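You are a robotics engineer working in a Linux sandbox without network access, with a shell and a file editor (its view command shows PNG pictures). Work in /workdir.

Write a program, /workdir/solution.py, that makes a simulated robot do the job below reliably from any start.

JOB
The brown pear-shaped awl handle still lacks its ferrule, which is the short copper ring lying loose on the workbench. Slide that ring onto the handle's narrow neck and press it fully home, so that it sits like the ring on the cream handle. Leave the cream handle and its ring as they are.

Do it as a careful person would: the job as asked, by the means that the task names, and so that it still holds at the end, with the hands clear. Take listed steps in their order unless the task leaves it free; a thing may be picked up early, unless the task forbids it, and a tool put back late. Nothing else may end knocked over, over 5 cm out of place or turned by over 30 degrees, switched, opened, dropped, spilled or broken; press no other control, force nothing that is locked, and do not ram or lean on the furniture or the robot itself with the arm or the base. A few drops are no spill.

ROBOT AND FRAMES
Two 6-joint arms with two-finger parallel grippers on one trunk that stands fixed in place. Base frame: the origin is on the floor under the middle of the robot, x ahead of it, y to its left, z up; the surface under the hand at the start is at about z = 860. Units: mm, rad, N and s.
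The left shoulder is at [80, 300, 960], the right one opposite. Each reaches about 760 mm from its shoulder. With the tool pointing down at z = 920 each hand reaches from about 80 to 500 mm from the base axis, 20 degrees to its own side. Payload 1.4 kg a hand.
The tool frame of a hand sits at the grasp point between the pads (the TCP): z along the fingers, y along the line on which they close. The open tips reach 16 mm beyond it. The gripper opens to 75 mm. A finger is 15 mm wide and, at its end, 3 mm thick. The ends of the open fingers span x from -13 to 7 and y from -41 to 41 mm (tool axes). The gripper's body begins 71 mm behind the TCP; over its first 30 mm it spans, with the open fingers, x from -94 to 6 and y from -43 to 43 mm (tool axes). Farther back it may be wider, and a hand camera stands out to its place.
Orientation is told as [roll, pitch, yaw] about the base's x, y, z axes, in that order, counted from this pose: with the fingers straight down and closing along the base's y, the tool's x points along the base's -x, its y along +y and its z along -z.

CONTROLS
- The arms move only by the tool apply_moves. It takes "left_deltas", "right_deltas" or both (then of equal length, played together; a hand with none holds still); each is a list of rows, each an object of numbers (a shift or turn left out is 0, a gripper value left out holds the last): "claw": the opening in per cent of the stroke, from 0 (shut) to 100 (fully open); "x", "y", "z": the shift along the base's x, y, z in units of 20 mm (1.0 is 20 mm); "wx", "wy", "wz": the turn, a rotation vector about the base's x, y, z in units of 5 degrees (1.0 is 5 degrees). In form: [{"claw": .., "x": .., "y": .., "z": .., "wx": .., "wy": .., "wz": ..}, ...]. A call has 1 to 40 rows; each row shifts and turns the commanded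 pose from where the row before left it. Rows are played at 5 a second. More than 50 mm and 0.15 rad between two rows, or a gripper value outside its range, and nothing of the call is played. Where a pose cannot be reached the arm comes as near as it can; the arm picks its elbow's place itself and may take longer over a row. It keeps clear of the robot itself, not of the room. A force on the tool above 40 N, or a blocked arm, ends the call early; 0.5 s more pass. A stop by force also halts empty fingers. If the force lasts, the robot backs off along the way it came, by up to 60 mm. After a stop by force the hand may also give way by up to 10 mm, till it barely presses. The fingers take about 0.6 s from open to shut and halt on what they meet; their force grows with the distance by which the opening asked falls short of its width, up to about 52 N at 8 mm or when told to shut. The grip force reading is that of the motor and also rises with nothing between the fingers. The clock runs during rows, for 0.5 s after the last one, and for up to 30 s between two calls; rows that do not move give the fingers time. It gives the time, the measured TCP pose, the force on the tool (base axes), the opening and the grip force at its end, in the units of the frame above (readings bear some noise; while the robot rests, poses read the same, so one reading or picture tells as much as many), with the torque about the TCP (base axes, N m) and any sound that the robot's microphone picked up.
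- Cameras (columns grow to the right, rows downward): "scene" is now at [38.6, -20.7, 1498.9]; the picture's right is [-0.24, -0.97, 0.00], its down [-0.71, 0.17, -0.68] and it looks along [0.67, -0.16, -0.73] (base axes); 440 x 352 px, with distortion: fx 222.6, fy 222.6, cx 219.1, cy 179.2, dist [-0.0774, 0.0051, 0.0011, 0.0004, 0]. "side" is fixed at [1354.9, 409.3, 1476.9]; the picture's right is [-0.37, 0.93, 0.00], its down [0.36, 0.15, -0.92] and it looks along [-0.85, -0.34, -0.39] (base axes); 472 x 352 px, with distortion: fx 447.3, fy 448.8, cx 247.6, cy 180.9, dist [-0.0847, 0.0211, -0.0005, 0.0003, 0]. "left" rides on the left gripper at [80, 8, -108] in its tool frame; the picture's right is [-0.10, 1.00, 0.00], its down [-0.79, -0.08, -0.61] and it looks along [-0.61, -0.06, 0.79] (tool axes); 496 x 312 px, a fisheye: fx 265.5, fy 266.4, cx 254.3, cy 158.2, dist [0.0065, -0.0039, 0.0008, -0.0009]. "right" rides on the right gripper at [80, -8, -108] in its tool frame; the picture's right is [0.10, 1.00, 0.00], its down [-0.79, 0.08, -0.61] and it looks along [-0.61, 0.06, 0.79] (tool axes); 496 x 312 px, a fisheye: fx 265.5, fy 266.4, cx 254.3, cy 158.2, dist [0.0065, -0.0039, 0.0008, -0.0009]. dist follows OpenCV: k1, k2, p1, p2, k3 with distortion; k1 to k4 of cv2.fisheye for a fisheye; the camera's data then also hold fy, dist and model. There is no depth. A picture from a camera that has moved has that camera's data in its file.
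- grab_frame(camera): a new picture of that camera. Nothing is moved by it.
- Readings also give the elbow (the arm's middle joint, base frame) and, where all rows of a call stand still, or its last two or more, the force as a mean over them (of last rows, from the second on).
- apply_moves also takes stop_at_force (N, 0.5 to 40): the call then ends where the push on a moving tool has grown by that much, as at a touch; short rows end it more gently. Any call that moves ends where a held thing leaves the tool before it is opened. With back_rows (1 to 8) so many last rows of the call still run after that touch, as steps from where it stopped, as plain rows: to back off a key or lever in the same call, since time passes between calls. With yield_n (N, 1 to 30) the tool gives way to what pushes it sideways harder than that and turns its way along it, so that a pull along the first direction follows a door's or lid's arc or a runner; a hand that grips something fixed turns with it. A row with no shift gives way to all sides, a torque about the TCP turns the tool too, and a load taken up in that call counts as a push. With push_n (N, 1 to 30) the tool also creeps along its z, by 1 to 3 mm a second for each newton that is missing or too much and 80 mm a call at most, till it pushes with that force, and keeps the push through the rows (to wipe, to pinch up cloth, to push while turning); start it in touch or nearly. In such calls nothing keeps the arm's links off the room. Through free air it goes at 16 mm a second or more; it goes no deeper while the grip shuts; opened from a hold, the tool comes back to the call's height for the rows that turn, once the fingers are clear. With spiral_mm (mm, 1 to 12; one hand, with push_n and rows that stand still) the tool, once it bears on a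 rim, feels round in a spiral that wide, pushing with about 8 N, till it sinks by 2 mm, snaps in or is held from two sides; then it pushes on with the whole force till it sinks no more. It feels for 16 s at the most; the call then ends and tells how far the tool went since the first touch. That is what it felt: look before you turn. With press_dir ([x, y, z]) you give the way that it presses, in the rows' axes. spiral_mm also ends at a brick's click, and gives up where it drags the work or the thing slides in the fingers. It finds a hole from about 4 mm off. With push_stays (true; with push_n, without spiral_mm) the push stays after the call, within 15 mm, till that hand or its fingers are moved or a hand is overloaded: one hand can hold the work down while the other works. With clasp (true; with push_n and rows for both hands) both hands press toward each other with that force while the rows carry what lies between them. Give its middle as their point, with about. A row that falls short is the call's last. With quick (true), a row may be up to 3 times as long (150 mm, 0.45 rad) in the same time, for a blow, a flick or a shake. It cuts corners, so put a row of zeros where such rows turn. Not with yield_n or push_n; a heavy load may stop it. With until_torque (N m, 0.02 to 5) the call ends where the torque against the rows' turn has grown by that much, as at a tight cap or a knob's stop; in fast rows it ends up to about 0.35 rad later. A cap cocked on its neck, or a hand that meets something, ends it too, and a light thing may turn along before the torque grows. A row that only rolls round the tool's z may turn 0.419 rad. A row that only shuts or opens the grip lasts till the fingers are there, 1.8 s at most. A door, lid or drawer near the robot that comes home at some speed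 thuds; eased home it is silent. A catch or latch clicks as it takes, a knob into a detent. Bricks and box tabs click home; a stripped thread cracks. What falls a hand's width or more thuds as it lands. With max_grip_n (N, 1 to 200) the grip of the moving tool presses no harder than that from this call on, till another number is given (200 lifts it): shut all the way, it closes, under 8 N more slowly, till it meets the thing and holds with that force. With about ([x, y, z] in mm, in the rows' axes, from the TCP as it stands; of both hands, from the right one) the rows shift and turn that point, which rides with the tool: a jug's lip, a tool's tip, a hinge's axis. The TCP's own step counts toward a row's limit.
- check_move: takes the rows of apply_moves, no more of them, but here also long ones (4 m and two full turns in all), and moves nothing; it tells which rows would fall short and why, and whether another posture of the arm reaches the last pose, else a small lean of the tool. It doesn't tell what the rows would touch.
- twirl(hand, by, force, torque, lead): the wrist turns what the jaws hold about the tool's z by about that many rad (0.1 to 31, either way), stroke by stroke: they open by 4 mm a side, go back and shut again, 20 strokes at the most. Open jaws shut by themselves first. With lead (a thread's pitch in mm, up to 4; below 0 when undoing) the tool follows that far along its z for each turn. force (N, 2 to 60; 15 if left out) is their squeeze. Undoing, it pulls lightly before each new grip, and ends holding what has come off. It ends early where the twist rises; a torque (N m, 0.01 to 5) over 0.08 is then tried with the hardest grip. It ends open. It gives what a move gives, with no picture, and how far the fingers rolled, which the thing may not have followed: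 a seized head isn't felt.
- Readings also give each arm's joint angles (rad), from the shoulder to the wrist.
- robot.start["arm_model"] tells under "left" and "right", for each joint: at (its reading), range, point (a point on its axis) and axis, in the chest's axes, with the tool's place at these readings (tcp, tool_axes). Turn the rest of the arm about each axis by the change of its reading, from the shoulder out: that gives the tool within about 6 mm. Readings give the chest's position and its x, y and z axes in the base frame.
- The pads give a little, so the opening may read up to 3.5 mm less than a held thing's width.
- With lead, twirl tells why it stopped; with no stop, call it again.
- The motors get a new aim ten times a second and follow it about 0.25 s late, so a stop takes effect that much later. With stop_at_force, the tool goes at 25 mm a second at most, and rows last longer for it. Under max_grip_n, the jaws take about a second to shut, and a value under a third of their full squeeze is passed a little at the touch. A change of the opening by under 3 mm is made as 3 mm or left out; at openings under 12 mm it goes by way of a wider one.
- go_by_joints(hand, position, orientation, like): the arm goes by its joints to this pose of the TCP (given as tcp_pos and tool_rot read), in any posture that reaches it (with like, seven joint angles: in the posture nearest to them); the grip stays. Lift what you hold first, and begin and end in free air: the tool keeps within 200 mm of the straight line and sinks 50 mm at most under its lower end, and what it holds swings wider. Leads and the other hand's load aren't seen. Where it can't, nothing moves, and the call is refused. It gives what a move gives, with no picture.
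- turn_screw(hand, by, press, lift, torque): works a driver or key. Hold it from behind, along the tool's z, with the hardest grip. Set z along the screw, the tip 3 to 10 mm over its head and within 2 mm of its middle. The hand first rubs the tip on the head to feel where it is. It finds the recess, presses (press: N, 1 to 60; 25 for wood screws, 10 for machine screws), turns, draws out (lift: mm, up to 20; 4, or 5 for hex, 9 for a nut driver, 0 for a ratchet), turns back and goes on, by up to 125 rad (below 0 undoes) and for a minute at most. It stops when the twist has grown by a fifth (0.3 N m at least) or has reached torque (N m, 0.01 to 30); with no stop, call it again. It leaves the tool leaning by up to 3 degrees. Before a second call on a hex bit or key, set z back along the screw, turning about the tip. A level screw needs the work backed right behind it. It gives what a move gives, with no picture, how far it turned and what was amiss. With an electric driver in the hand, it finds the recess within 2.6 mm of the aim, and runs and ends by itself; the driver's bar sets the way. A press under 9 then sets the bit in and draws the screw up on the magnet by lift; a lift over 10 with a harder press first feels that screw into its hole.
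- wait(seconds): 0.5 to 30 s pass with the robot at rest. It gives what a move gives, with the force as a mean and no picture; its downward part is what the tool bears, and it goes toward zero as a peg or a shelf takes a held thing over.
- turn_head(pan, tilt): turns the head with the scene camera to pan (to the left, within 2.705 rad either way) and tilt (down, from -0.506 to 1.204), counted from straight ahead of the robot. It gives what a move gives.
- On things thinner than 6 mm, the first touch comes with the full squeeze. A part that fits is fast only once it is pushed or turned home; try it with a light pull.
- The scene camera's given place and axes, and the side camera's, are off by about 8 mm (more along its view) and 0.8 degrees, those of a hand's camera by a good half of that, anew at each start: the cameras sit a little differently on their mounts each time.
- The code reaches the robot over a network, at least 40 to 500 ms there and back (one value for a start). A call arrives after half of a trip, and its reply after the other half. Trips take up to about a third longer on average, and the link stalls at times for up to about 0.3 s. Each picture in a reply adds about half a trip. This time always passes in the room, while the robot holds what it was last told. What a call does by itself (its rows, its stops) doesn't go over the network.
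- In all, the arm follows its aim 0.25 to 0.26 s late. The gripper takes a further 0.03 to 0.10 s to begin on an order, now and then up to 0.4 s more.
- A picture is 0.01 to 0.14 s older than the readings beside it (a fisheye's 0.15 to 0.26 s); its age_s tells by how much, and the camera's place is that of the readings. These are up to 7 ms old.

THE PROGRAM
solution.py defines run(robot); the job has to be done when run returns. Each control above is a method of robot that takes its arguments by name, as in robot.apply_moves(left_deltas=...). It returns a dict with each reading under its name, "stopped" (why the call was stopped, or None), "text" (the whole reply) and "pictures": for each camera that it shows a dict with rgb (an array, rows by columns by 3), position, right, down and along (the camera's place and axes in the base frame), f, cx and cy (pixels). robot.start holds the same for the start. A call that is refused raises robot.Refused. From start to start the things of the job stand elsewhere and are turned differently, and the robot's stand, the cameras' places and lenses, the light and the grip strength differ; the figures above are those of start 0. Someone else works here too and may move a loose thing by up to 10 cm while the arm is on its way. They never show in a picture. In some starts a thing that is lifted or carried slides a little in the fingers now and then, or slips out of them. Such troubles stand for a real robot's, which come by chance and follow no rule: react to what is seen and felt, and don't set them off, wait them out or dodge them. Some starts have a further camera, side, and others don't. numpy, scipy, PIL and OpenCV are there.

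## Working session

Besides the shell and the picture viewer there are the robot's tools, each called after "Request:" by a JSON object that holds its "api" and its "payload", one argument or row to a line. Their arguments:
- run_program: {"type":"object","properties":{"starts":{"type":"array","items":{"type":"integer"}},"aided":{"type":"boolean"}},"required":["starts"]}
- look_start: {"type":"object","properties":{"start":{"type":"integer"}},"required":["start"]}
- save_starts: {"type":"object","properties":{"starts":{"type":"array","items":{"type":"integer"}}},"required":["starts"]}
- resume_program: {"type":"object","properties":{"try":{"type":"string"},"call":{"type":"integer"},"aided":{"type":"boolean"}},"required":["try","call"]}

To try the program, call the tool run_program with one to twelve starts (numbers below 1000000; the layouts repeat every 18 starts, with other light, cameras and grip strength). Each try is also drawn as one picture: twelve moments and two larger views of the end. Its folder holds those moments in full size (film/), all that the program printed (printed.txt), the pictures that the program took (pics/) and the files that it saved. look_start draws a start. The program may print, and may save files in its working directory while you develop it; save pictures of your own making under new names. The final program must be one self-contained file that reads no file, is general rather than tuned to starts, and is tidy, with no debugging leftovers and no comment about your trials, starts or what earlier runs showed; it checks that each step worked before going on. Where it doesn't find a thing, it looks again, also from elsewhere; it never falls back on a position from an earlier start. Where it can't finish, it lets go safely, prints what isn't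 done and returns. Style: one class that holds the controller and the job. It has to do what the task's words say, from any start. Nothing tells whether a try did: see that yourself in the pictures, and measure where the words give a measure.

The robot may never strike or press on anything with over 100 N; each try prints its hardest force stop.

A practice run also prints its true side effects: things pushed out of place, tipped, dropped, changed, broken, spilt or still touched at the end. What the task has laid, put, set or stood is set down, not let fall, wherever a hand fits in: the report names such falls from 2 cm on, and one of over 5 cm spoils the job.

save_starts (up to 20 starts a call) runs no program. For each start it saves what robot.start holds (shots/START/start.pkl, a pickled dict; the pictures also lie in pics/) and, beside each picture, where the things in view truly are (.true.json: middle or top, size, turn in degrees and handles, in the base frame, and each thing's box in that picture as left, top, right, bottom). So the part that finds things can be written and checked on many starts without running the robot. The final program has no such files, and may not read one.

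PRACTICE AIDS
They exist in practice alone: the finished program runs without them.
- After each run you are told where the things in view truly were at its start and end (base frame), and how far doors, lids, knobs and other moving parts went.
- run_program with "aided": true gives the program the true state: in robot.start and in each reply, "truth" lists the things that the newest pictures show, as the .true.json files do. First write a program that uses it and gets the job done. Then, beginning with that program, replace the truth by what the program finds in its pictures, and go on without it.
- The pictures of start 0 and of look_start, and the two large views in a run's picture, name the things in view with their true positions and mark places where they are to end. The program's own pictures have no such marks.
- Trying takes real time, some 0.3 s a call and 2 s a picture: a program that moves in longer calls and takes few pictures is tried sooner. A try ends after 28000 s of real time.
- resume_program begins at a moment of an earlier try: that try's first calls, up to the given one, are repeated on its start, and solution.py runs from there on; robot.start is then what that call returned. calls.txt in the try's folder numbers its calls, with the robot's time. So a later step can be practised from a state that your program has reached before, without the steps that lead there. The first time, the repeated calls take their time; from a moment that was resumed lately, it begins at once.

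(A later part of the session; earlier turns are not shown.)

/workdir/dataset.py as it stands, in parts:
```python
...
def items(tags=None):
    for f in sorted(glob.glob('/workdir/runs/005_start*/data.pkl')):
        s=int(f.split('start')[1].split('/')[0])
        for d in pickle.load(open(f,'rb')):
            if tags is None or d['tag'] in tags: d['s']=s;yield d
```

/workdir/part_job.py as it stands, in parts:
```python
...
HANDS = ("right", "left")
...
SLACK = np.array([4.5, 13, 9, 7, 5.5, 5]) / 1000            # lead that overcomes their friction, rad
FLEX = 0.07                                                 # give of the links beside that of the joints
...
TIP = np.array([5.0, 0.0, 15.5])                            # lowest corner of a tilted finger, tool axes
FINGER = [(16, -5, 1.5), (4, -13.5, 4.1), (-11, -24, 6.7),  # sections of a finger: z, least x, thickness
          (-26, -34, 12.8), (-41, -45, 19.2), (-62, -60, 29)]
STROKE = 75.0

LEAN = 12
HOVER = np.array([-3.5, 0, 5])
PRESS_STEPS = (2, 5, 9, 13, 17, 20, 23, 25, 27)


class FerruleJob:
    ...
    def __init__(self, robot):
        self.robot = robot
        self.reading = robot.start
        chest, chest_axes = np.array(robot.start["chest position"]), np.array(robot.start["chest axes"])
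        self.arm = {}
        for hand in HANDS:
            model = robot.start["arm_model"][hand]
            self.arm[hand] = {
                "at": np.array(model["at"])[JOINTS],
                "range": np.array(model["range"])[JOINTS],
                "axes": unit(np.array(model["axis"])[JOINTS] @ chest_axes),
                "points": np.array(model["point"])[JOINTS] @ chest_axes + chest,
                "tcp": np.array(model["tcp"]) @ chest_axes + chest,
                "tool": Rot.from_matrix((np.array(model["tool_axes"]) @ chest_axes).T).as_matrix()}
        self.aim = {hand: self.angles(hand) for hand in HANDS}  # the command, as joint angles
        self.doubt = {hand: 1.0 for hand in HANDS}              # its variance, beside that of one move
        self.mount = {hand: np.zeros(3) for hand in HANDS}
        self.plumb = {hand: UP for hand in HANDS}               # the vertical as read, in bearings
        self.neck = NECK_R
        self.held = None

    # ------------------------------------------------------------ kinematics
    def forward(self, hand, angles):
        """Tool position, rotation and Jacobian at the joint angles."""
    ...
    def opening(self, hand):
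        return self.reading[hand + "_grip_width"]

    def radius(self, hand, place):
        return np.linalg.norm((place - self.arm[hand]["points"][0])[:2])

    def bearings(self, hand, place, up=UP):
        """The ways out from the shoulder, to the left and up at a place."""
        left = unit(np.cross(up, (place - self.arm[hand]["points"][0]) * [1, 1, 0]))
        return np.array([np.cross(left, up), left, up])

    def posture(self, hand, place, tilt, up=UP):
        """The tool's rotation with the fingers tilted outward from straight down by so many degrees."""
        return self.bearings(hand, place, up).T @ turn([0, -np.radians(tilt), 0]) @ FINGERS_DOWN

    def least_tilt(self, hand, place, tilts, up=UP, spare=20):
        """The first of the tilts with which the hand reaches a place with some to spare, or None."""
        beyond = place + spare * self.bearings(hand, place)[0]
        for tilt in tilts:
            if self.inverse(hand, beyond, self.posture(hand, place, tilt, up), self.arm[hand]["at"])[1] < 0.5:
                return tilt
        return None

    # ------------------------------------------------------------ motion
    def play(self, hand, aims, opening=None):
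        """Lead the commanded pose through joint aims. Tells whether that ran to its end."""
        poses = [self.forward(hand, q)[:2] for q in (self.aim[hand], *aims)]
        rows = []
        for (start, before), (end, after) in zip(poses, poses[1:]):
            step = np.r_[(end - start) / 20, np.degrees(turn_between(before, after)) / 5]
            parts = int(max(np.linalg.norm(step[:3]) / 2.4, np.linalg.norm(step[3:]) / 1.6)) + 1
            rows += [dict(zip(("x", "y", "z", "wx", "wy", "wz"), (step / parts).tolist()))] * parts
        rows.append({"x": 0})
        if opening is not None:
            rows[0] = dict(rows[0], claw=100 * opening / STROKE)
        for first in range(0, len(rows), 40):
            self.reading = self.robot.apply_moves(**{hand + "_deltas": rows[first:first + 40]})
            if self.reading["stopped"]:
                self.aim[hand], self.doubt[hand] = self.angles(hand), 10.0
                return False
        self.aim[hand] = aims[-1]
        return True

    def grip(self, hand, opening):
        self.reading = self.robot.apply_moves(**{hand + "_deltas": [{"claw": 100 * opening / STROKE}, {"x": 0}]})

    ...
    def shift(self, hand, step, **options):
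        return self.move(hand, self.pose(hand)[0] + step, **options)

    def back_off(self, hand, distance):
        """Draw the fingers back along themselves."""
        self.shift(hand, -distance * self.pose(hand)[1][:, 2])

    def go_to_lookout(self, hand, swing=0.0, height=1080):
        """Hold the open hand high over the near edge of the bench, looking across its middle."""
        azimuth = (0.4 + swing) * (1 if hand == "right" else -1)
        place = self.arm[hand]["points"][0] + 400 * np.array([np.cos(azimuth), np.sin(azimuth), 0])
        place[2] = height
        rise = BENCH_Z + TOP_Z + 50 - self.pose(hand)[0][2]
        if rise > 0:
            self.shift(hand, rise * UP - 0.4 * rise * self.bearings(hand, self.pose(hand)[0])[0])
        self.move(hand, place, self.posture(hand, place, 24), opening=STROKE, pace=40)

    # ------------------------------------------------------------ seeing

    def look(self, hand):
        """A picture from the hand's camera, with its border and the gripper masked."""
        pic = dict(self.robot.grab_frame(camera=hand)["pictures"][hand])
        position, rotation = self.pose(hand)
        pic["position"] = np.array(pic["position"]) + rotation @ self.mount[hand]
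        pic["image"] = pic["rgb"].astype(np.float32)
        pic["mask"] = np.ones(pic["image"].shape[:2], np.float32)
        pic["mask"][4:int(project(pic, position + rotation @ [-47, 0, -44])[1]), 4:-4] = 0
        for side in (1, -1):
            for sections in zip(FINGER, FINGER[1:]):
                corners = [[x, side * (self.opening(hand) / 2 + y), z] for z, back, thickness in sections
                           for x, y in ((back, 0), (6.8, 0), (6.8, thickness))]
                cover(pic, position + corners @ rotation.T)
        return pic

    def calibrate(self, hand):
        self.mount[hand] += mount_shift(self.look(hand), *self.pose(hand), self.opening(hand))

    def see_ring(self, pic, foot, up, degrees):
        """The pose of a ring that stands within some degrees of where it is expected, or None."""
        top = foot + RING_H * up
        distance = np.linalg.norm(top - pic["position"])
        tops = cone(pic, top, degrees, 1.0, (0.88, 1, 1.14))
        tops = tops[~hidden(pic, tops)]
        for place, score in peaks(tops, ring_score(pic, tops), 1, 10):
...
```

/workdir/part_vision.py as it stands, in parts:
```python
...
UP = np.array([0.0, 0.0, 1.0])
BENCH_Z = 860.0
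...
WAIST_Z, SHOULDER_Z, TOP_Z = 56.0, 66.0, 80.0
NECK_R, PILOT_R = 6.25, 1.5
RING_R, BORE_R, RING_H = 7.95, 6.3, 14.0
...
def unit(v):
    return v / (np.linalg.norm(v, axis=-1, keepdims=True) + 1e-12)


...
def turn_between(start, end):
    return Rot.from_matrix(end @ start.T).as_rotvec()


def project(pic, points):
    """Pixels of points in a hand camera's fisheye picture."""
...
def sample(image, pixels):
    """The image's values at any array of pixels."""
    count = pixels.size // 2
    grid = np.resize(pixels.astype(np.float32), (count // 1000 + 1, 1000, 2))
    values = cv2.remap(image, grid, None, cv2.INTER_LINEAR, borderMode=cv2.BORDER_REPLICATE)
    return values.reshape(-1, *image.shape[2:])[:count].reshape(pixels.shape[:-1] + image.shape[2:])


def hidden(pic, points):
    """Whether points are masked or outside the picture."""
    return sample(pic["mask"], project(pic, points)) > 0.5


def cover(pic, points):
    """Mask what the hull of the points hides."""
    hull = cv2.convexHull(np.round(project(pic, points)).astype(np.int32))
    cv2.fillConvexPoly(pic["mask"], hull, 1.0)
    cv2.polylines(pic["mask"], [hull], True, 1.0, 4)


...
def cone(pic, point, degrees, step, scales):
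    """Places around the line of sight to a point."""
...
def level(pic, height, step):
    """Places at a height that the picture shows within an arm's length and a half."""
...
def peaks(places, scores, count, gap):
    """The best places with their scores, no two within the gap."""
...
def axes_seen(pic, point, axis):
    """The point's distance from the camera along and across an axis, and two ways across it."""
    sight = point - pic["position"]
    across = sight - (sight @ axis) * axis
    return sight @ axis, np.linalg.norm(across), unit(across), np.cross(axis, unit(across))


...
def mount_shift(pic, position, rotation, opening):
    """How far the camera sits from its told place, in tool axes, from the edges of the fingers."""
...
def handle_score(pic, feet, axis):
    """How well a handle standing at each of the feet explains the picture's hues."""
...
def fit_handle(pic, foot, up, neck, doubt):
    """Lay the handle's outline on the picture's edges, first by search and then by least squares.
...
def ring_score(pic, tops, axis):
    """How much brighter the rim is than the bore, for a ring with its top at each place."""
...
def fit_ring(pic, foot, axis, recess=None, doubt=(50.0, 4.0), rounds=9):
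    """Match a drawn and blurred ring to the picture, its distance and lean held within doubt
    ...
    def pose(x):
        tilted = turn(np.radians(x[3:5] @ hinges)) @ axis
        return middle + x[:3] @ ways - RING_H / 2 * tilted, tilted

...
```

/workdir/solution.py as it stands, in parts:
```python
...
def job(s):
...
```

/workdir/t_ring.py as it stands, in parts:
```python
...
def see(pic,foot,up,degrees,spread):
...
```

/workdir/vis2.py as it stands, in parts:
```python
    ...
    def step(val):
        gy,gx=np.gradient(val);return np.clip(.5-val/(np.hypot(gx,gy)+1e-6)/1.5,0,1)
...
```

View /workdir/pics/surv.png

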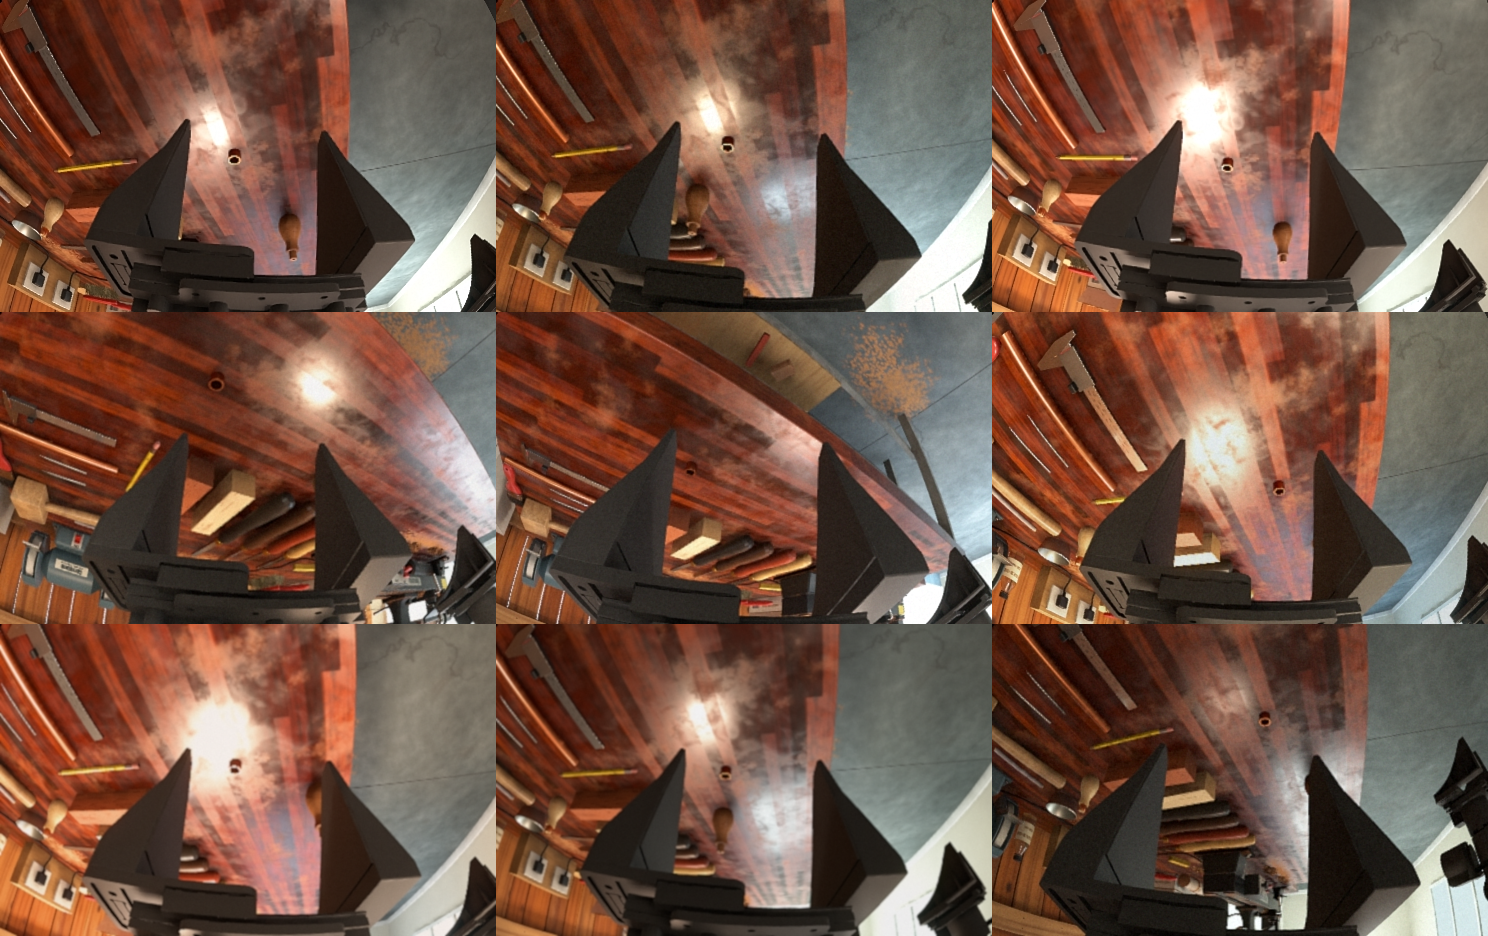

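```bash
cd /workdir && cp part_job.py part_job_old.py && python3 - <<'E'
s=open('part_job.py').read()
head=s[:s.index("    def back_off(self, hand, distance):")]
head=head.replace('''LEAN = 12
HOVER = np.array([-3.5, 0, 5])
PRESS_STEPS = (2, 5, 9, 13, 17, 20, 23, 25, 27)
''','''# Distances from the shoulder: the farthest grips, and where the wrist can still press straight down.
RING_REACH, HANDLE_REACH, PRESS_REACH, WORK_RADIUS = 670, 735, 545, 505
PARKED, LOOKOUTS = -0.35, (0.0, -0.35, 0.3)                 # swings of a raised arm toward the middle, rad
HOVER = np.array([-3.5, 0, 5])                              # the ring from the neck's end: out, left, up
HOOKS = ((10, 5), (8, 6), (12, 4), (10, 7), (7, 4), (12, 6))  # the ring's lean in degrees, and its drag
''')
head=head.replace('''        self.neck = NECK_R
        self.held = None
''','''        self.fitter, self.helper = HANDS
        self.held = None     # the ring's pose in the fitter's tool axes
        self.spot = None     # where the ring was picked up
        self.misses = []     # where a ring was seen from afar but not from near
        self.handle = None   # where the handle was last seen or stood
        self.home = None     # where the handle stood before it was carried
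        self.ring_on = False
        self.snapped = False
''')
head=head.replace('''            if self.reading["stopped"]:
''','''            self.snapped |= "snap" in self.reading["text"]
            if self.reading["stopped"]:
''')
body='''    def back_off(self, hand, distance):
        """Draw the fingers back along themselves."""
        self.shift(hand, -distance * self.pose(hand)[1][:, 2])

    def nudge(self, hand, way, distances):
        """Lead the joints a way with just enough to start them, and on by each of some distances."""
        angles = self.angles(hand)
        rate = np.linalg.solve(self.forward(hand, angles)[2], np.r_[way, 0, 0, 0])
        for distance in distances:
            self.play(hand, [angles + SLACK * np.tanh(rate / 0.0005) + distance * rate])
            yield self.pose(hand)[0]

    def raise_arm(self, hand, swing=PARKED):
        """Hold the hand high and near its shoulder, from where it overlooks the bench."""
        azimuth = (0.4 + swing) * (1 if hand == "right" else -1)
        place = self.arm[hand]["points"][0] + 400 * np.array([np.cos(azimuth), np.sin(azimuth), 0])
        place[2] = BENCH_Z + 220
        position = self.pose(hand)[0]
        rise = BENCH_Z + TOP_Z + 50 - position[2]
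        if rise > 0:
            self.shift(hand, [-0.4 * rise, 0, rise] @ self.bearings(hand, position))
        if np.linalg.norm(place - position) > 25:
            self.move(hand, place, self.posture(hand, place, 24), None if self.holds_ring(hand) else STROKE, pace=40)

    # ------------------------------------------------------------ seeing

    def look(self, hand):
        """A picture from the hand's camera, with its border, the gripper and a held ring masked."""
        pic = dict(self.robot.grab_frame(camera=hand)["pictures"][hand])
        position, rotation = self.pose(hand)
        pic["position"] = np.array(pic["position"]) + rotation @ self.mount[hand]
        pic["image"] = pic["rgb"].astype(np.float32)
        pic["mask"] = np.ones(pic["image"].shape[:2], np.float32)
        pic["mask"][4:int(project(pic, position + rotation @ [-47, 0, -44])[1]), 4:-4] = 0
        for side in (1, -1):
            for sections in zip(FINGER, FINGER[1:]):
                corners = [[x, side * (self.opening(hand) / 2 + y), z] for z, back, thickness in sections
                           for x, y in ((back, 0), (6.8, 0), (6.8, thickness))]
                cover(pic, position + corners @ rotation.T)
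        if self.holds_ring(hand):
            self.measure_held_ring(pic, hand)
            ring, axis = self.ring_in_hand(hand)
            angle = np.arange(12)[:, None] * np.pi / 6
            across, along = axes_seen(pic, ring, axis)[2:]
            circle = ring + (RING_R + 0.3) * (np.cos(angle) * across + np.sin(angle) * along)
            cover(pic, np.vstack([circle, circle + RING_H * axis]))
        return pic

    def calibrate(self, hand):
        self.mount[hand] += mount_shift(self.look(hand), *self.pose(hand), self.opening(hand))

    def holds_ring(self, hand):
        return hand == self.fitter and self.held is not None and abs(self.opening(hand) - 2 * RING_R + 0.7) < 2.0

    def ring_in_hand(self, hand):
        position, rotation = self.pose(hand)
        return position + rotation @ self.held[0], rotation @ self.held[1]

    def measure_held_ring(self, pic, hand):
        """Follow the ring if it has slid in the fingers."""
        position, rotation = self.pose(hand)
        foot, axis = self.ring_in_hand(hand)
        tops = cone(pic, foot + RING_H * axis, 3.0, 0.4, (1,))
        foot = tops[ring_score(pic, tops, axis).argmax()] - RING_H * axis
        foot, axis, quality, _ = fit_ring(pic, foot, axis, doubt=(0.05, 2.0))
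        self.note("held", (foot - position) @ rotation, axis @ rotation, quality)
        if quality > 0.75:
            change = (foot - position) @ rotation - self.held[0]
            share = 0.4 if np.linalg.norm(change) < 1.5 or quality < 0.85 else 1.0
            self.held = (self.held[0] + change * [share, 0.2, share],
                         unit(self.held[1] + 0.4 * (axis @ rotation * [1, 0, 1] - self.held[1])))

    def see_ring(self, pic, foot, up, degrees):
        """The pose of a ring that stands within some degrees of where it is expected, or None."""
        top = foot + RING_H * up
        distance = np.linalg.norm(top - pic["position"])
        tops = cone(pic, top, degrees, 1.0, (0.88, 1, 1.14))
        tops = tops[~hidden(pic, tops)]
        for place, score in peaks(tops, ring_score(pic, tops, up), 2, 10):
            place = pic["position"] + 0.92 * distance * unit(place - pic["position"])  # it shrinks onto the outline
            foot, axis = fit_ring(pic, place - RING_H * up, up, rounds=5)[:2]
            foot, axis, quality, _ = fit_ring(pic, foot + RING_H / 2 * (axis - up), up)
            self.note("ring", foot, axis, quality, score)
            if quality > 0.8 and score > 0.2 and abs(np.linalg.norm(foot - pic["position"]) / distance - 1) < 0.25:
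                return foot, axis
        return None

    def neck(self):
        return RING_R if self.ring_on else NECK_R

    def see_handle(self, pic, foot, up, degrees, doubt=4.0):
        """The pose of the handle if it stands within some degrees of where it is expected, or None."""
        guesses = [foot]
        if degrees > 2:
            feet = cone(pic, foot + 40 * up, degrees, 2.0, (0.87, 1, 1.15)) - 40 * up
            guesses += [place for place, _ in peaks(feet, handle_score(pic, feet, up), 3, 12)]
        fits = [fit_handle(pic, guess, up, self.neck(), doubt) for guess in guesses]
        foot, axis, quality = max(fits, key=lambda fit: fit[2])
        self.note("handle", foot, axis, quality)
        return (foot, axis) if quality > 0.14 else None

    def within_reach(self, places, reach):
        return np.minimum(*(self.radius(hand, places) for hand in HANDS)) < reach

    def find_ring(self, pic):
        """The foot of the likeliest loose ring on the bench, or None."""
        tops = level(pic, BENCH_Z + RING_H, 0.7)
        tops = tops[~hidden(pic, tops) & self.within_reach(tops, RING_REACH + 40)]
        best, found = 0.18, None
        for top, score in peaks(tops, ring_score(pic, tops, UP), 4, 30):
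            foot, _, quality, _ = fit_ring(pic, top - RING_H * UP, UP, rounds=6)
            merit = score - max(0, 0.9 - quality) - 0.01 * max(0, abs(foot[2] - BENCH_Z) - 25)
            merit *= 0.5 ** sum(np.linalg.norm(foot - miss) < 40 for miss in self.misses)
            self.note("ring?", foot, score, quality, merit)
            if merit > best:
                best, found = merit, foot
        return found

    def find_handle(self, pic):
        """The foot of the likeliest brown handle standing on the bench, or None."""
        feet = level(pic, BENCH_Z + 40, 2.5) - 40 * UP
        feet = feet[~hidden(pic, feet + 30 * UP) & self.within_reach(feet, HANDLE_REACH + 60)]
        best, found = 0.2, None
        for place, score in peaks(feet, handle_score(pic, feet, UP), 5, 40):
            foot, axis, quality = fit_handle(pic, place, UP, self.neck(), 2.0)
            red, _, blue = sample(pic["image"], project(pic, foot + np.linspace(15, 45, 5)[:, None] * axis)).mean(0)
            merit = quality - max(0, blue / (red + 1) - 0.45) - 0.005 * max(0, abs(foot[2] - BENCH_Z) - 30)
            self.note("handle?", foot, score, quality, 1 - blue / red, merit)
            if merit > best and self.within_reach(foot, HANDLE_REACH + 20):
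                best, found = merit, foot
        return found

    def search(self, find, first):
        """Look over the bench from one place after another, with the first hand and then the other."""
        for hand in sorted(HANDS, key=lambda hand: hand != first):
            for swing in LOOKOUTS:
                self.raise_arm(hand, swing)
                found = find(self.look(hand))
                if found is not None:
                    return found, hand
            self.raise_arm(hand)
        return None, None

    def note(self, *things):
        pass

    # ------------------------------------------------------------ picking up and setting down

    def approach(self, hand, see, foot, grasp, opening, tolerance):
        """Close in on a part along the fingers, measuring it at each step. Gives its pose, or None
        if it is lost from sight. grasp(foot, up) is the hand's pose at the part."""
        up, back, degrees = UP, 130.0, 10.0
        for k in range(14):
            goal, rotation = grasp(foot, up)
            moved = self.move(hand, goal - back * rotation[:, 2], rotation, opening)
            seen = see(self.look(hand), foot, up, degrees) if moved else None
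            if seen is None:
                break
            foot, up = seen[0], unit(min(k, 2) * up + seen[1])
            position, rotation = self.pose(hand)
            miss = grasp(foot, up)[0] - position
            self.note("miss", self.bearings(hand, foot, up) @ miss)
            if np.linalg.norm(self.bearings(hand, foot, up) @ miss / tolerance) < 1 + 0.04 * k:
                return foot, up
            astray, ahead = np.hypot(*(miss @ rotation)[:2]), miss @ rotation[:, 2]
            back = max(ahead, 45) if astray > 8 + 0.2 * ahead else 0.0 if ahead < 22 else 0.36 * ahead
            degrees = 5.0 if ahead > 60 else 3.0
        self.back_off(hand, max(10, 100 - back))
        return None

    def set_down(self, hand, place, opening):
        """Lower what the hand holds till it stands, let go and draw back. Gives the hand's place
        as it let go."""
        rotation = self.pose(hand)[1]
        for _ in range(10):
            height = self.pose(hand)[0][2]
            self.move(hand, np.r_[place[:2], height - 9], rotation, touching=True, pace=5)
            self.note("lowered", self.pose(hand)[0][2] - height, self.pose(hand)[0][2] - place[2])
            if height - self.pose(hand)[0][2] < 3.5:
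                break
        position = self.pose(hand)[0]
        self.shift(hand, 1.0 * UP, touching=True)
        self.grip(hand, opening)
        self.back_off(hand, 100)
        return position

    def work_place(self, ring):
        """Where the handle is to stand for the fitting: where it is if the fitter can press there,
        or else on the bare bench where the ring lay, as far in as is needed."""
        if self.radius(self.fitter, self.handle) < PRESS_REACH:
            return self.handle
        inward = np.clip(self.radius(self.fitter, ring) - WORK_RADIUS, 0, 85)
        return ring - inward * self.bearings(self.fitter, ring)[0]

    def take_ring(self, foot):
        """Grip the ring by its upper part, so that its lower end stays free, and lift it."""
        hand = self.fitter
        above_neck = self.work_place(foot) * [1, 1, 0] + (BENCH_Z + TOP_Z + 22) * UP
        least = self.least_tilt(hand, above_neck, range(26, 45), spare=35) + 4

        def grasp(foot, up):
            rotation = self.posture(hand, foot, self.least_tilt(hand, foot + 20 * up, range(least, 50), up, 15), up)
            return foot + [-2.5, 0, 5] @ self.bearings(hand, foot, up) - rotation @ TIP, rotation

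        found = self.approach(hand, self.see_ring, foot, grasp, 38.0, [2.5, 2.5, 1.6])
        if found is None:
            self.misses.append(foot)
            return False
        foot, up = found
        position, rotation = self.pose(hand)
        self.held = (foot - position) @ rotation * [1, 0, 1], unit(up @ rotation * [1, 0, 1])
        self.plumb[hand], self.spot = self.bearings(hand, foot) @ up, foot
        self.grip(hand, 0)
        self.shift(hand, 20 * up, pace=10)
        return self.holds_ring(hand)

    def carry_ring(self, place):
        """Bring the held ring upright to a place."""
        hand = self.fitter
        up = self.plumb[hand] @ self.bearings(hand, place)
        rotation = self.posture(hand, place, self.ring_tilt(), up)
        self.move(hand, place - rotation @ self.held[0], rotation, pace=20)

    def ring_tilt(self):
        """The tilt of the fingers at which the held ring is upright."""
        return np.degrees(np.arctan2(-self.held[1][0], -self.held[1][2]))

    def put_ring_back(self):
        if self.holds_ring(self.fitter):
            height = max(self.ring_in_hand(self.fitter)[0][2], self.spot[2] + 20)
            self.carry_ring(np.r_[self.spot[:2], height])
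            self.carry_ring(self.spot + 15 * UP)
            self.set_down(self.fitter, self.pose(self.fitter)[0], 38.0)
        self.held = None

    def carry_handle(self, goal):
        """Take the handle by its waist and stand it at the goal. Tells whether it stands there."""
        hand = self.helper
        foot = self.search(self.find_handle, hand)[0]
        if foot is None or self.radius(hand, foot) > HANDLE_REACH:
            return False
        farthest = max(foot, goal, key=lambda place: self.radius(hand, place)) * [1, 1, 0] + (BENCH_Z + TOP_Z) * UP
        tilt = self.least_tilt(hand, farthest, range(48, 70, 2), spare=35)

        def grasp(foot, up):
            out = self.bearings(hand, foot)[0]
            return foot + WAIST_Z * up, self.posture(hand, foot, tilt, unit(up - (up @ out) * out))

        def holds_handle():
            return 15 < self.opening(hand) < 26

        found = self.approach(hand, self.see_handle, foot, grasp, STROKE, [4, 2, 2.5])
        if found is None:
            return False
        foot, up = found
        self.grip(hand, 0)
        self.note("gripped", self.opening(hand))
        start, rotation = self.pose(hand)
        place = np.r_[goal[:2], start[2]]
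        if holds_handle():
            self.home = foot if self.home is None else self.home
            self.shift(hand, 20 * UP, pace=8)
        if holds_handle():
            self.move(hand, place + 20 * UP, self.bearings(hand, goal).T @ self.bearings(hand, foot) @ rotation, pace=15)
        if not holds_handle():
            self.grip(hand, STROKE)
            self.back_off(hand, 100)
            return False
        self.handle = self.set_down(hand, place, STROKE) - WAIST_Z * UP
        return self.see_handle(self.look(hand), self.handle, up, 6.0) is not None

    # ------------------------------------------------------------ fitting the ring

    def slide_on(self):
        """Hook the leaning ring's low edge on the neck, then right it so that it drops on.
        Gives the handle's pose once the ring is on the neck, or None."""
        hand = self.fitter
        top = self.handle * [1, 1, 0] + (BENCH_Z + TOP_Z) * UP
        up = self.plumb[hand] @ self.bearings(hand, top)
        ways = self.bearings(hand, top, up)

        def bring(place, lean, **options):
            rotation = self.posture(hand, top, self.ring_tilt() + lean, up)
            self.move(hand, place - rotation @ self.held[0], rotation, **options)

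        def offset(end):
            return ways @ (self.ring_in_hand(hand)[0] - end)

        def neck_end(degrees=0.0, doubt=0.5):
            pic = self.look(hand)
            seen = self.see_handle(pic, top - TOP_Z * up, up, degrees, doubt) if self.holds_ring(hand) else None
            if seen is None:
                raise LookupError
            return seen[0] + TOP_Z * seen[1]

        try:
            ring = self.ring_in_hand(hand)[0]
            rise = max(0, top[2] + 35 - ring[2])
            self.carry_ring(ring + [-0.8 * rise, 0, rise] @ self.bearings(hand, ring))
            bring(top + [-85, 0, 55] @ ways, 0)
            top = neck_end(15.0)
            ways = self.bearings(hand, top, up)
            bring(top + [-35, 0, 28] @ ways, 0)
            top = neck_end(5.0)
            bring(top + [-12, 0, 14] @ ways, 0, pace=15)
            top = upright = neck_end(3.0)
            bring(top + [-10, 0, 12] @ ways, HOOKS[0][0], pace=15)
            top = neck_end(3.0)
            righting = upright - top
            self.note("righting", ways @ righting)
            for attempt, (lean, drag) in enumerate(2 * HOOKS):
                for k in range(5):
                    bring(top + HOVER @ ways, lean, pace=10)
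                    top = neck_end()
                    self.note("at", offset(top))
                    if np.all(np.abs(offset(top) - HOVER) < [2, 1.6 + 0.2 * k, 3.5]):
                        break
                aside = offset(top)[1]
                bring(top + [HOVER[0], aside, -2.2] @ ways, lean, touching=True, pace=4)
                bring(top + [drag, aside, -1.2] @ ways, lean, touching=True, pace=3)
                self.note("dragged", offset(top), self.spy(hand))
                start = self.pose(hand)[0]
                if offset(top)[2] < 1.0:
                    for position in self.nudge(hand, up, np.arange(-1.6, 4, 0.45)):
                        if (position - start) @ up > 0.25:
                            break
                angles = self.angles(hand)
                load = self.load(hand, angles, up)
                self.play(hand, [angles + SLACK * np.tanh(load / 0.001) + k * load for k in (0.5, 1.0, 1.5)])
                self.note("pushed", offset(top), self.spy(hand))
                bring(top + righting - 4 * up, -4, push=1.5, touching=True, pace=10)
                end = neck_end(3.0, 2.0)
                self.note("righted", offset(end), lean, drag)
                if -9 < offset(end)[2] < -3:
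                    bring(end - 11 * up, 0, push=2.0, touching=True, pace=6)
                    end = neck_end(3.0, 2.0)
                    self.note("deeper", offset(end))
                if offset(end)[2] < -6 and np.hypot(*offset(end)[:2]) < 5 and not self.repeat(hand, attempt):
                    return end - TOP_Z * up, up
                self.shift(hand, (8 - offset(end)[2]) * up, touching=True, pace=8)
                bring(top + [-8, 0, 9] @ ways, lean, pace=15)
                top = neck_end(3.0)
        except LookupError:
            pass
        return None

    def spy(self, hand):
        return ""

    def repeat(self, hand, attempt):
        return False

    def recess(self, pic, foot, axis):
        """How far the neck's end lies below the rim of the ring on the handle. None with no ring there."""
        expected = foot + (SHOULDER_Z + 1) * axis
        ring, _, quality, depth = fit_ring(pic, expected, axis, 0.8, doubt=(2.0, 1.0))
        self.note("recess", ring - expected, quality, depth)
        return depth if quality > 0.8 else None

    def stand_over_ring(self, foot, up):
        """Bring the nearly shut fingertips just over the ring's rim. Gives their offset from it
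        and the ring's recess, or None."""
        hand = self.fitter
        top = foot + (TOP_Z + 1.5) * up
        rotation = self.posture(hand, foot, self.least_tilt(hand, top + 30 * UP, range(22, 50, 2), spare=35), up)
        self.move(hand, top + 40 * UP - 15 * self.bearings(hand, top)[0] - rotation @ TIP, rotation)
        self.grip(hand, 11.3)
        for k, height in enumerate((20, 10, 4, 4, 4, 4, 4)):
            self.move(hand, top + height * up - rotation @ TIP, rotation, pace=15)
            pic = self.look(hand)
            seen = self.see_handle(pic, top - (TOP_Z + 1.5) * up, up, 3.0 if k else 8.0, 0.5)
            if seen is None:
                return None
            top = seen[0] + (TOP_Z + 1.5) * seen[1]
            if k == 0:
                depth = self.recess(pic, *seen)
            position, turned = self.pose(hand)
            miss = self.bearings(hand, top, up) @ (position + turned @ TIP - top)
            self.note("over", miss)
            if miss[2] < 7 and abs(miss[0]) < 2.5 and abs(miss[1]) < 0.8:
                break
        return miss, depth

    def press(self, miss, up, force):
        """Stand the fingertips on the rim and press straight down, leading each joint by what it gives."""
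        hand = self.fitter
        self.shift(hand, [-miss[0], 0, -miss[2] - 1.5] @ self.bearings(hand, self.pose(hand)[0], up), touching=True, pace=4)
        start, rotation = self.pose(hand)
        angles = self.angles(hand)
        jacobian, load = self.forward(hand, angles)[2], self.load(hand, angles, up)
        aim, now = angles + SLACK * np.tanh(load / 0.001), 0
        for then in (3, 8, 13, force, 13, 5, 0):
            drift = (start + FLEX * now * jacobian[:3] @ load - self.pose(hand)[0]) * [1, 1, 0]
            drift *= max(0, 1 - 2.0 / (np.linalg.norm(drift) + 1e-6))
            change = (1 + FLEX) * (then - now) * load + 0.7 * np.linalg.solve(jacobian, np.r_[drift, 0, 0, 0])
            parts = 3 + abs(then - now) // 4
            if not self.play(hand, [aim + change * (k + 1) / parts for k in range(parts)]):
                break
            aim, now = aim + change, then
            self.note("press", now, self.bearings(hand, start, up) @ (self.pose(hand)[0] - start))
        self.move(hand, start + [-5, 0, 18] @ self.bearings(hand, start), rotation, pace=8)

    # ------------------------------------------------------------ the job

    def fetch_ring(self):
        """Find both parts, share the work out between the hands and pick up the ring."""
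        self.held = None
        self.raise_arm(self.fitter)
        self.handle = self.search(self.find_handle, self.helper)[0]
        if self.handle is None:
            return "the brown handle was not found standing"
        self.raise_arm(self.helper)
        ring, seer = self.search(self.find_ring, self.fitter)
        if ring is None:
            return "the loose ring was not found"
        self.fitter, self.helper = min(HANDS, HANDS[::-1], key=lambda hands: max(
            self.radius(hands[0], ring) - RING_REACH + 20, self.radius(hands[1], self.handle) - HANDLE_REACH))
        self.raise_arm(self.helper)
        if seer != self.fitter:
            ring = self.search(self.find_ring, self.fitter)[0]
            self.raise_arm(self.helper)
        if ring is None or self.radius(self.fitter, ring) > RING_REACH + 20:
            return "the ring is out of reach"
        return None if self.take_ring(ring) else "the ring was not picked up"

    def fetch_handle(self):
        """Have the helper stand the handle where the fitter can work on it."""
        goal = self.work_place(self.spot)
        if goal is self.handle:
            return None
        side = 1 if self.fitter == "left" else -1
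        self.carry_ring(self.spot + [-25, side * 125, 30] @ self.bearings(self.fitter, self.spot))
        carried = self.carry_handle(goal)
        self.raise_arm(self.helper)
        return None if carried else "the handle was not brought within reach"

    def put_ring_on(self):
        hand = self.fitter
        seen = self.slide_on()
        if seen is None:
            self.back_off(hand, 50)
            return "the ring did not go onto the neck"
        self.play(hand, [self.angles(hand)])
        self.grip(hand, 32)
        self.back_off(hand, 40)
        self.held, self.handle, self.ring_on = None, seen[0], True
        return None

    def press_home(self):
        """Press the ring down till it snaps home or is seen to sit level with the neck's end."""
        up = self.plumb[self.fitter] @ self.bearings(self.fitter, self.handle)
        self.snapped = False
        for force in (26, 32, 36):
            over = self.stand_over_ring(self.handle, up)
            if over is None:
                return "the handle was lost from sight"
            self.press(over[0], up, force)
            if self.snapped:
                self.after(up)
                return None
        return "the ring was not pressed home"

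    def after(self, up):
        pass

    def advance(self):
        """Take the job on from the state that it is in. Gives what held it up, or None."""
        trouble = None
        if not self.ring_on:
            if not self.holds_ring(self.fitter):
                trouble = self.fetch_ring()
            trouble = trouble or self.fetch_handle() or self.put_ring_on()
        return trouble or self.press_home()

    def find_handle_again(self):
        place = self.search(self.find_handle, self.helper)[0]
        self.handle = self.handle if place is None else place
        self.raise_arm(self.helper)

    def tidy_up(self):
        """Stand the handle where it stood, lay down a ring that is still held, and clear the bench."""
        if self.home is not None:
            self.raise_arm(self.fitter)
            if not any(self.carry_handle(self.home) for _ in range(3)):
                print("The handle is not back in its place.")
        self.raise_arm(self.helper)
        self.put_ring_back()
        self.raise_arm(self.fitter)

    def run(self):
        for hand in HANDS:
            self.raise_arm(hand)
            self.calibrate(hand)
        for _ in range(6):
            trouble = self.advance()
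            self.note("trouble", trouble)
            if trouble is None:
                break
            if self.ring_on or self.holds_ring(self.fitter):
                self.find_handle_again()
        self.tidy_up()
        print("The ring is pressed home." if trouble is None else f"Not done: {trouble}.")
'''
s=head+body
s=s.replace('''        return np.linalg.norm((place - self.arm[hand]["points"][0])[:2])''','''        return np.linalg.norm((place - self.arm[hand]["points"][0])[..., :2], axis=-1)''')
s=s.replace('''        """The first of the tilts with which the hand reaches a place with some to spare, or None."""''','''        """The first of the tilts with which the hand reaches a place with some to spare, or the last."""''')
s=s.replace('''                return tilt
        return None
''','''                return tilt
        return tilts[-1]
''')
open('part_job.py','w').write(s)
E
cat > part_dev.py <<'E'

import pickle, traceback
np.set_printoptions(suppress=True, precision=1, linewidth=220)


class Dev(FerruleJob):
    REPEAT = 0
    SPY = False

    def __init__(self, robot):
        super().__init__(robot)
        self.out, self.D, self.T, self.tag, self.n = open("log.txt", "w"), [], {}, "", 0
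        self.stats = []
        self.upd(robot.start)
        grab, moves = robot.grab_frame, robot.apply_moves

        class Proxy:
            start, Refused = robot.start, robot.Refused

            def grab_frame(_, **k):
                r = grab(**k); self.n += 1; self.upd(r); return r

            def apply_moves(_, **k):
                r = moves(**k); self.n += 1
                odd = [l for l in r["text"].split("\n") if "sound" in l or "heard" in l]
                if r["stopped"] or odd: self.log("STOP", r["stopped"], odd, {k: v for k, v in r.items() if "heard" in k or "sound" in k})
                return r
        self.robot = Proxy()
        for name in ("fetch_ring", "fetch_handle", "put_ring_on", "press_home", "tidy_up", "take_ring", "carry_handle", "search", "find_handle_again"):
            self.wrap(name)

    def wrap(self, name):
        f = getattr(self, name)

        def g(*a, **k):
            self.log("==", name); old, self.tag = self.tag, name
            r = f(*a, **k)
            self.tag = old; self.log("== end", name, r, "t", self.reading["t"])
            return r
        setattr(self, name, g)

    def upd(self, r):
        for t in r.get("truth", []):
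            if t["name"] == "walnut awl handle": self.T.update(handle=np.array(t["centre"]), htilt=t["tilt"])
            if t["name"] == "copper ferrule" and t["centre"][0] < 790: self.T.update(ring=np.array(t["centre"]), rtilt=t["tilt"])

    def log(self, *a):
        print(self.n, *[round(float(x), 2) if isinstance(x, (float, np.floating)) else x for x in a], file=self.out, flush=True)

    def note(self, what, *a):
        T = self.T if len(self.T) == 4 else None
        if what == "righted": self.stats.append("%d/%d:%d" % (a[1], a[2], a[0][2]))
        if what == "trouble" and a[0]: self.stats.append(a[0])
        if what in ("ring", "handle"):
            if self.D: self.D[-1].setdefault("fits", []).append((what, *a[:3]))
            a = (a[0], np.degrees(a[1][:2]), *a[2:])
            if T: a = (*a, "true", T[what], T[what[0] + "tilt"])
        if what in ("ring?", "handle?") and T: a = (*a, "off", a[0] - T[what[:-1]] + [0, 0, 7 if what == "ring?" else 40])
        if what == "held": a = (a[0], np.degrees(np.arctan2(-a[1][0], -a[1][2])), a[2])
        if what in ("at", "dragged", "pushed", "righted", "deeper", "over", "recess") and T: a = (*a, "true", self.bearings(self.fitter, T["handle"]) @ (T["ring"] - T["handle"] - [0, 0, 47]), T["handle"], T["htilt"], T["rtilt"])
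        self.log(what, *a)

    def look(self, hand):
        pic = super().look(hand)
        keep = {k: v for k, v in pic.items() if k not in ("image", "mask")}
        self.D.append(dict(tag=self.tag + str(self.n), cam=hand, pic=keep, mask=pic["mask"] > .5, T=dict(self.T), pose=self.pose(hand), width=self.opening(hand), n=self.n, held=self.held))
        return pic

    def move(self, hand, position, rotation=None, *a, **k):
        p0 = self.pose(hand)[0]
        ok = super().move(hand, position, rotation, *a, **k)
        B = self.bearings(hand, p0)
        self.log("   mv", hand, B @ (position - p0), "err", B @ (self.pose(hand)[0] - position), "" if rotation is None else np.degrees(B @ turn_between(rotation, self.pose(hand)[1])), "r %d z %d w %.1f" % (self.radius(hand, position), position[2], self.opening(hand)))
        return ok

    def spy(self, hand):
        if self.SPY: self.robot.grab_frame(camera=hand)
        return ""

    def repeat(self, hand, attempt):
        return attempt < self.REPEAT

    def after(self, up):
        pic = self.look(self.fitter)
        seen = self.see_handle(pic, self.handle, up, 6.0, 0.5)
        if seen: self.recess(pic, *seen)

    def guarded(self, job):
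        try:
            job(self)
        except Exception:
            self.log(traceback.format_exc()); print(traceback.format_exc()[-400:])
        print(*self.stats)
        pickle.dump(self.D, open("data.pkl", "wb"))
E
cat > exp30.py <<'E'


def run(robot):
    s = Dev(robot); s.guarded(Dev.run)
E
cat part_vision.py part_job.py part_dev.py exp30.py > solution.py; python3 -c "import solution"; grep -n "def run" solution.py
```

```text
1039:    def run(self):
1148:def run(robot):
```

```bash
cd /workdir && wc -l part_*.py && grep -c "def " part_job.py && grep -n "^    def \|^class " part_job.py | awk '{print $1,$3}' | tr '\n' ' '
```

```text
   94 part_dev.py
  665 part_job.py
  438 part_job_old.py
  386 part_vision.py
  386 part_vision_old.py
 1969 total
60
22:class  25: __init__(self, 54: forward(self, 66: inverse(self, 79: pose(self, 83: angles(self, 86: opening(self, 89: radius(self, 92: bearings(self, 97: posture(self, 101: least_tilt(self, 111: play(self, 131: grip(self, 134: load(self, 138: move(self, 161: shift(self, 164: back_off(self, 168: nudge(self, 176: raise_arm(self, 190: look(self, 212: calibrate(self, 215: holds_ring(self, 218: ring_in_hand(self, 222: measure_held_ring(self, 236: see_ring(self, 251: neck(self): 254: see_handle(self, 265: within_reach(self, 268: find_ring(self, 282: find_handle(self, 296: search(self, 307: note(self, 312: approach(self, 334: set_down(self, 350: work_place(self, 358: take_ring(self, 380: carry_ring(self, 387: ring_tilt(self): 391: put_ring_back(self): 399: carry_handle(self, 437: slide_on(self): 510: spy(self, 513: repeat(self, 516: recess(self, 523: stand_over_ring(self, 547: press(self, 568: fetch_ring(self): 589: fetch_handle(self): 600: put_ring_on(self): 612: press_home(self): 626: after(self, 629: advance(self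): 638: find_handle_again(self): 643: tidy_up(self): 653: run(self): 
```

Request:
{"api": "run_program", "payload": {
  "starts": [19,21],
  "aided": true
}}

```text
start 19: the program ran to its end; ended at 166 s after 105 calls; force stops 0; side effects: none; picture: runs/026_start19/film.png
truly, at the start (base frame, mm): walnut awl handle middle [639.0, 102.0, 900.0], turned -87.0 degrees; caliper slider middle [505.0, -351.0, 864.0], slid to -0.0 (shut 0.0, open 120.0); sliding caliper middle [554.0, -314.0, 863.0], turned 45.0 degrees; half-inch copper pipe middle [580.0, -361.0, 868.0], turned -134.0 degrees; steel awl shaft middle [636.0, -381.0, 862.0], turned -45.0 degrees; copper ferrule middle [552.0, -57.0, 867.0], turned -135.0 degrees; pencil middle [686.0, -233.0, 864.0], turned -50.0 degrees; steel awl shaft middle [672.0, -417.0, 862.0], turned 140.0 degrees; paint brush middle [583.0, -548.0, 868.0], turned -45.0 degrees; cherry blank middle [742.0, -184.0, 880.0], turned -48.0 degrees; wooden mallet middle [781.0, -477.0, 890.0], turned -135.0 degrees; maple blank middle [792.0, -127.0, 880.0], turned -43.0 degrees
truly, at the end (base frame, mm): walnut awl handle middle [644.0, 99.0, 900.0], turned -88.0 degrees; caliper slider middle [505.0, -351.0, 864.0], slid to -0.0 (shut 0.0, open 120.0); sliding caliper middle [554.0, -314.0, 863.0], turned 45.0 degrees; half-inch copper pipe middle [580.0, -361.0, 868.0], turned -134.0 degrees; steel awl shaft middle [636.0, -381.0, 862.0], turned -45.0 degrees; copper ferrule middle [644.0, 99.0, 933.0], turned -121.0 degrees; pencil middle [686.0, -233.0, 864.0], turned -50.0 degrees; steel awl shaft middle [672.0, -417.0, 862.0], turned 140.0 degrees; cherry blank middle [742.0, -184.0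, 880.0], turned -48.0 degrees; paint brush middle [583.0, -548.0, 868.0], turned -45.0 degrees; wooden mallet middle [781.0, -477.0, 890.0], turned -135.0 degrees; maple blank middle [792.0, -127.0, 880.0], turned -43.0 degrees; copper ferrule middle [849.0, -297.0, 933.0], turned -135.0 degrees; maple awl handle middle [849.0, -297.0, 900.0], turned -135.0 degrees
truly, parts that move: caliper slider slides from 0 (shut) to 120 (open) mm: -0 at the start, -0 to -0 on the way, -0 at the end
The ring is pressed home.
10/5:-9

start 21: the program ran to its end; ended at 190 s after 128 calls; force stops 0; side effects: none; picture: runs/026_start21/film.png
truly, at the start (base frame, mm): walnut awl handle middle [514.0, 151.0, 900.0], turned -40.0 degrees; copper ferrule middle [630.0, -50.0, 867.0], turned -90.0 degrees; caliper slider middle [806.0, -291.0, 864.0], slid to -0.0 (shut 0.0, open 120.0); sliding caliper middle [814.0, -230.0, 863.0], turned 90.0 degrees
truly, at the end (base frame, mm): walnut awl handle middle [515.0, 151.0, 900.0], turned -44.0 degrees; copper ferrule middle [515.0, 151.0, 933.0], turned -61.0 degrees; sliding caliper middle [814.0, -230.0, 863.0], turned 90.0 degrees; caliper slider middle [806.0, -291.0, 864.0], slid to -0.0 (shut 0.0, open 120.0); speed dial middle [782.0, 544.0, 967.0], turned to 0.0 degrees (shut 0.0, open 270.0)
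truly, parts that move: caliper slider slides from 0 (shut) to 120 (open) mm: -0 at the start, -0 to -0 on the way, -0 at the end; speed dial turns from 0 (shut) to 270 (open) degrees: 0 at the start, 0 to 0 on the way, 0 at the end
The ring is pressed home.
the ring was not picked up 10/5:-13
```

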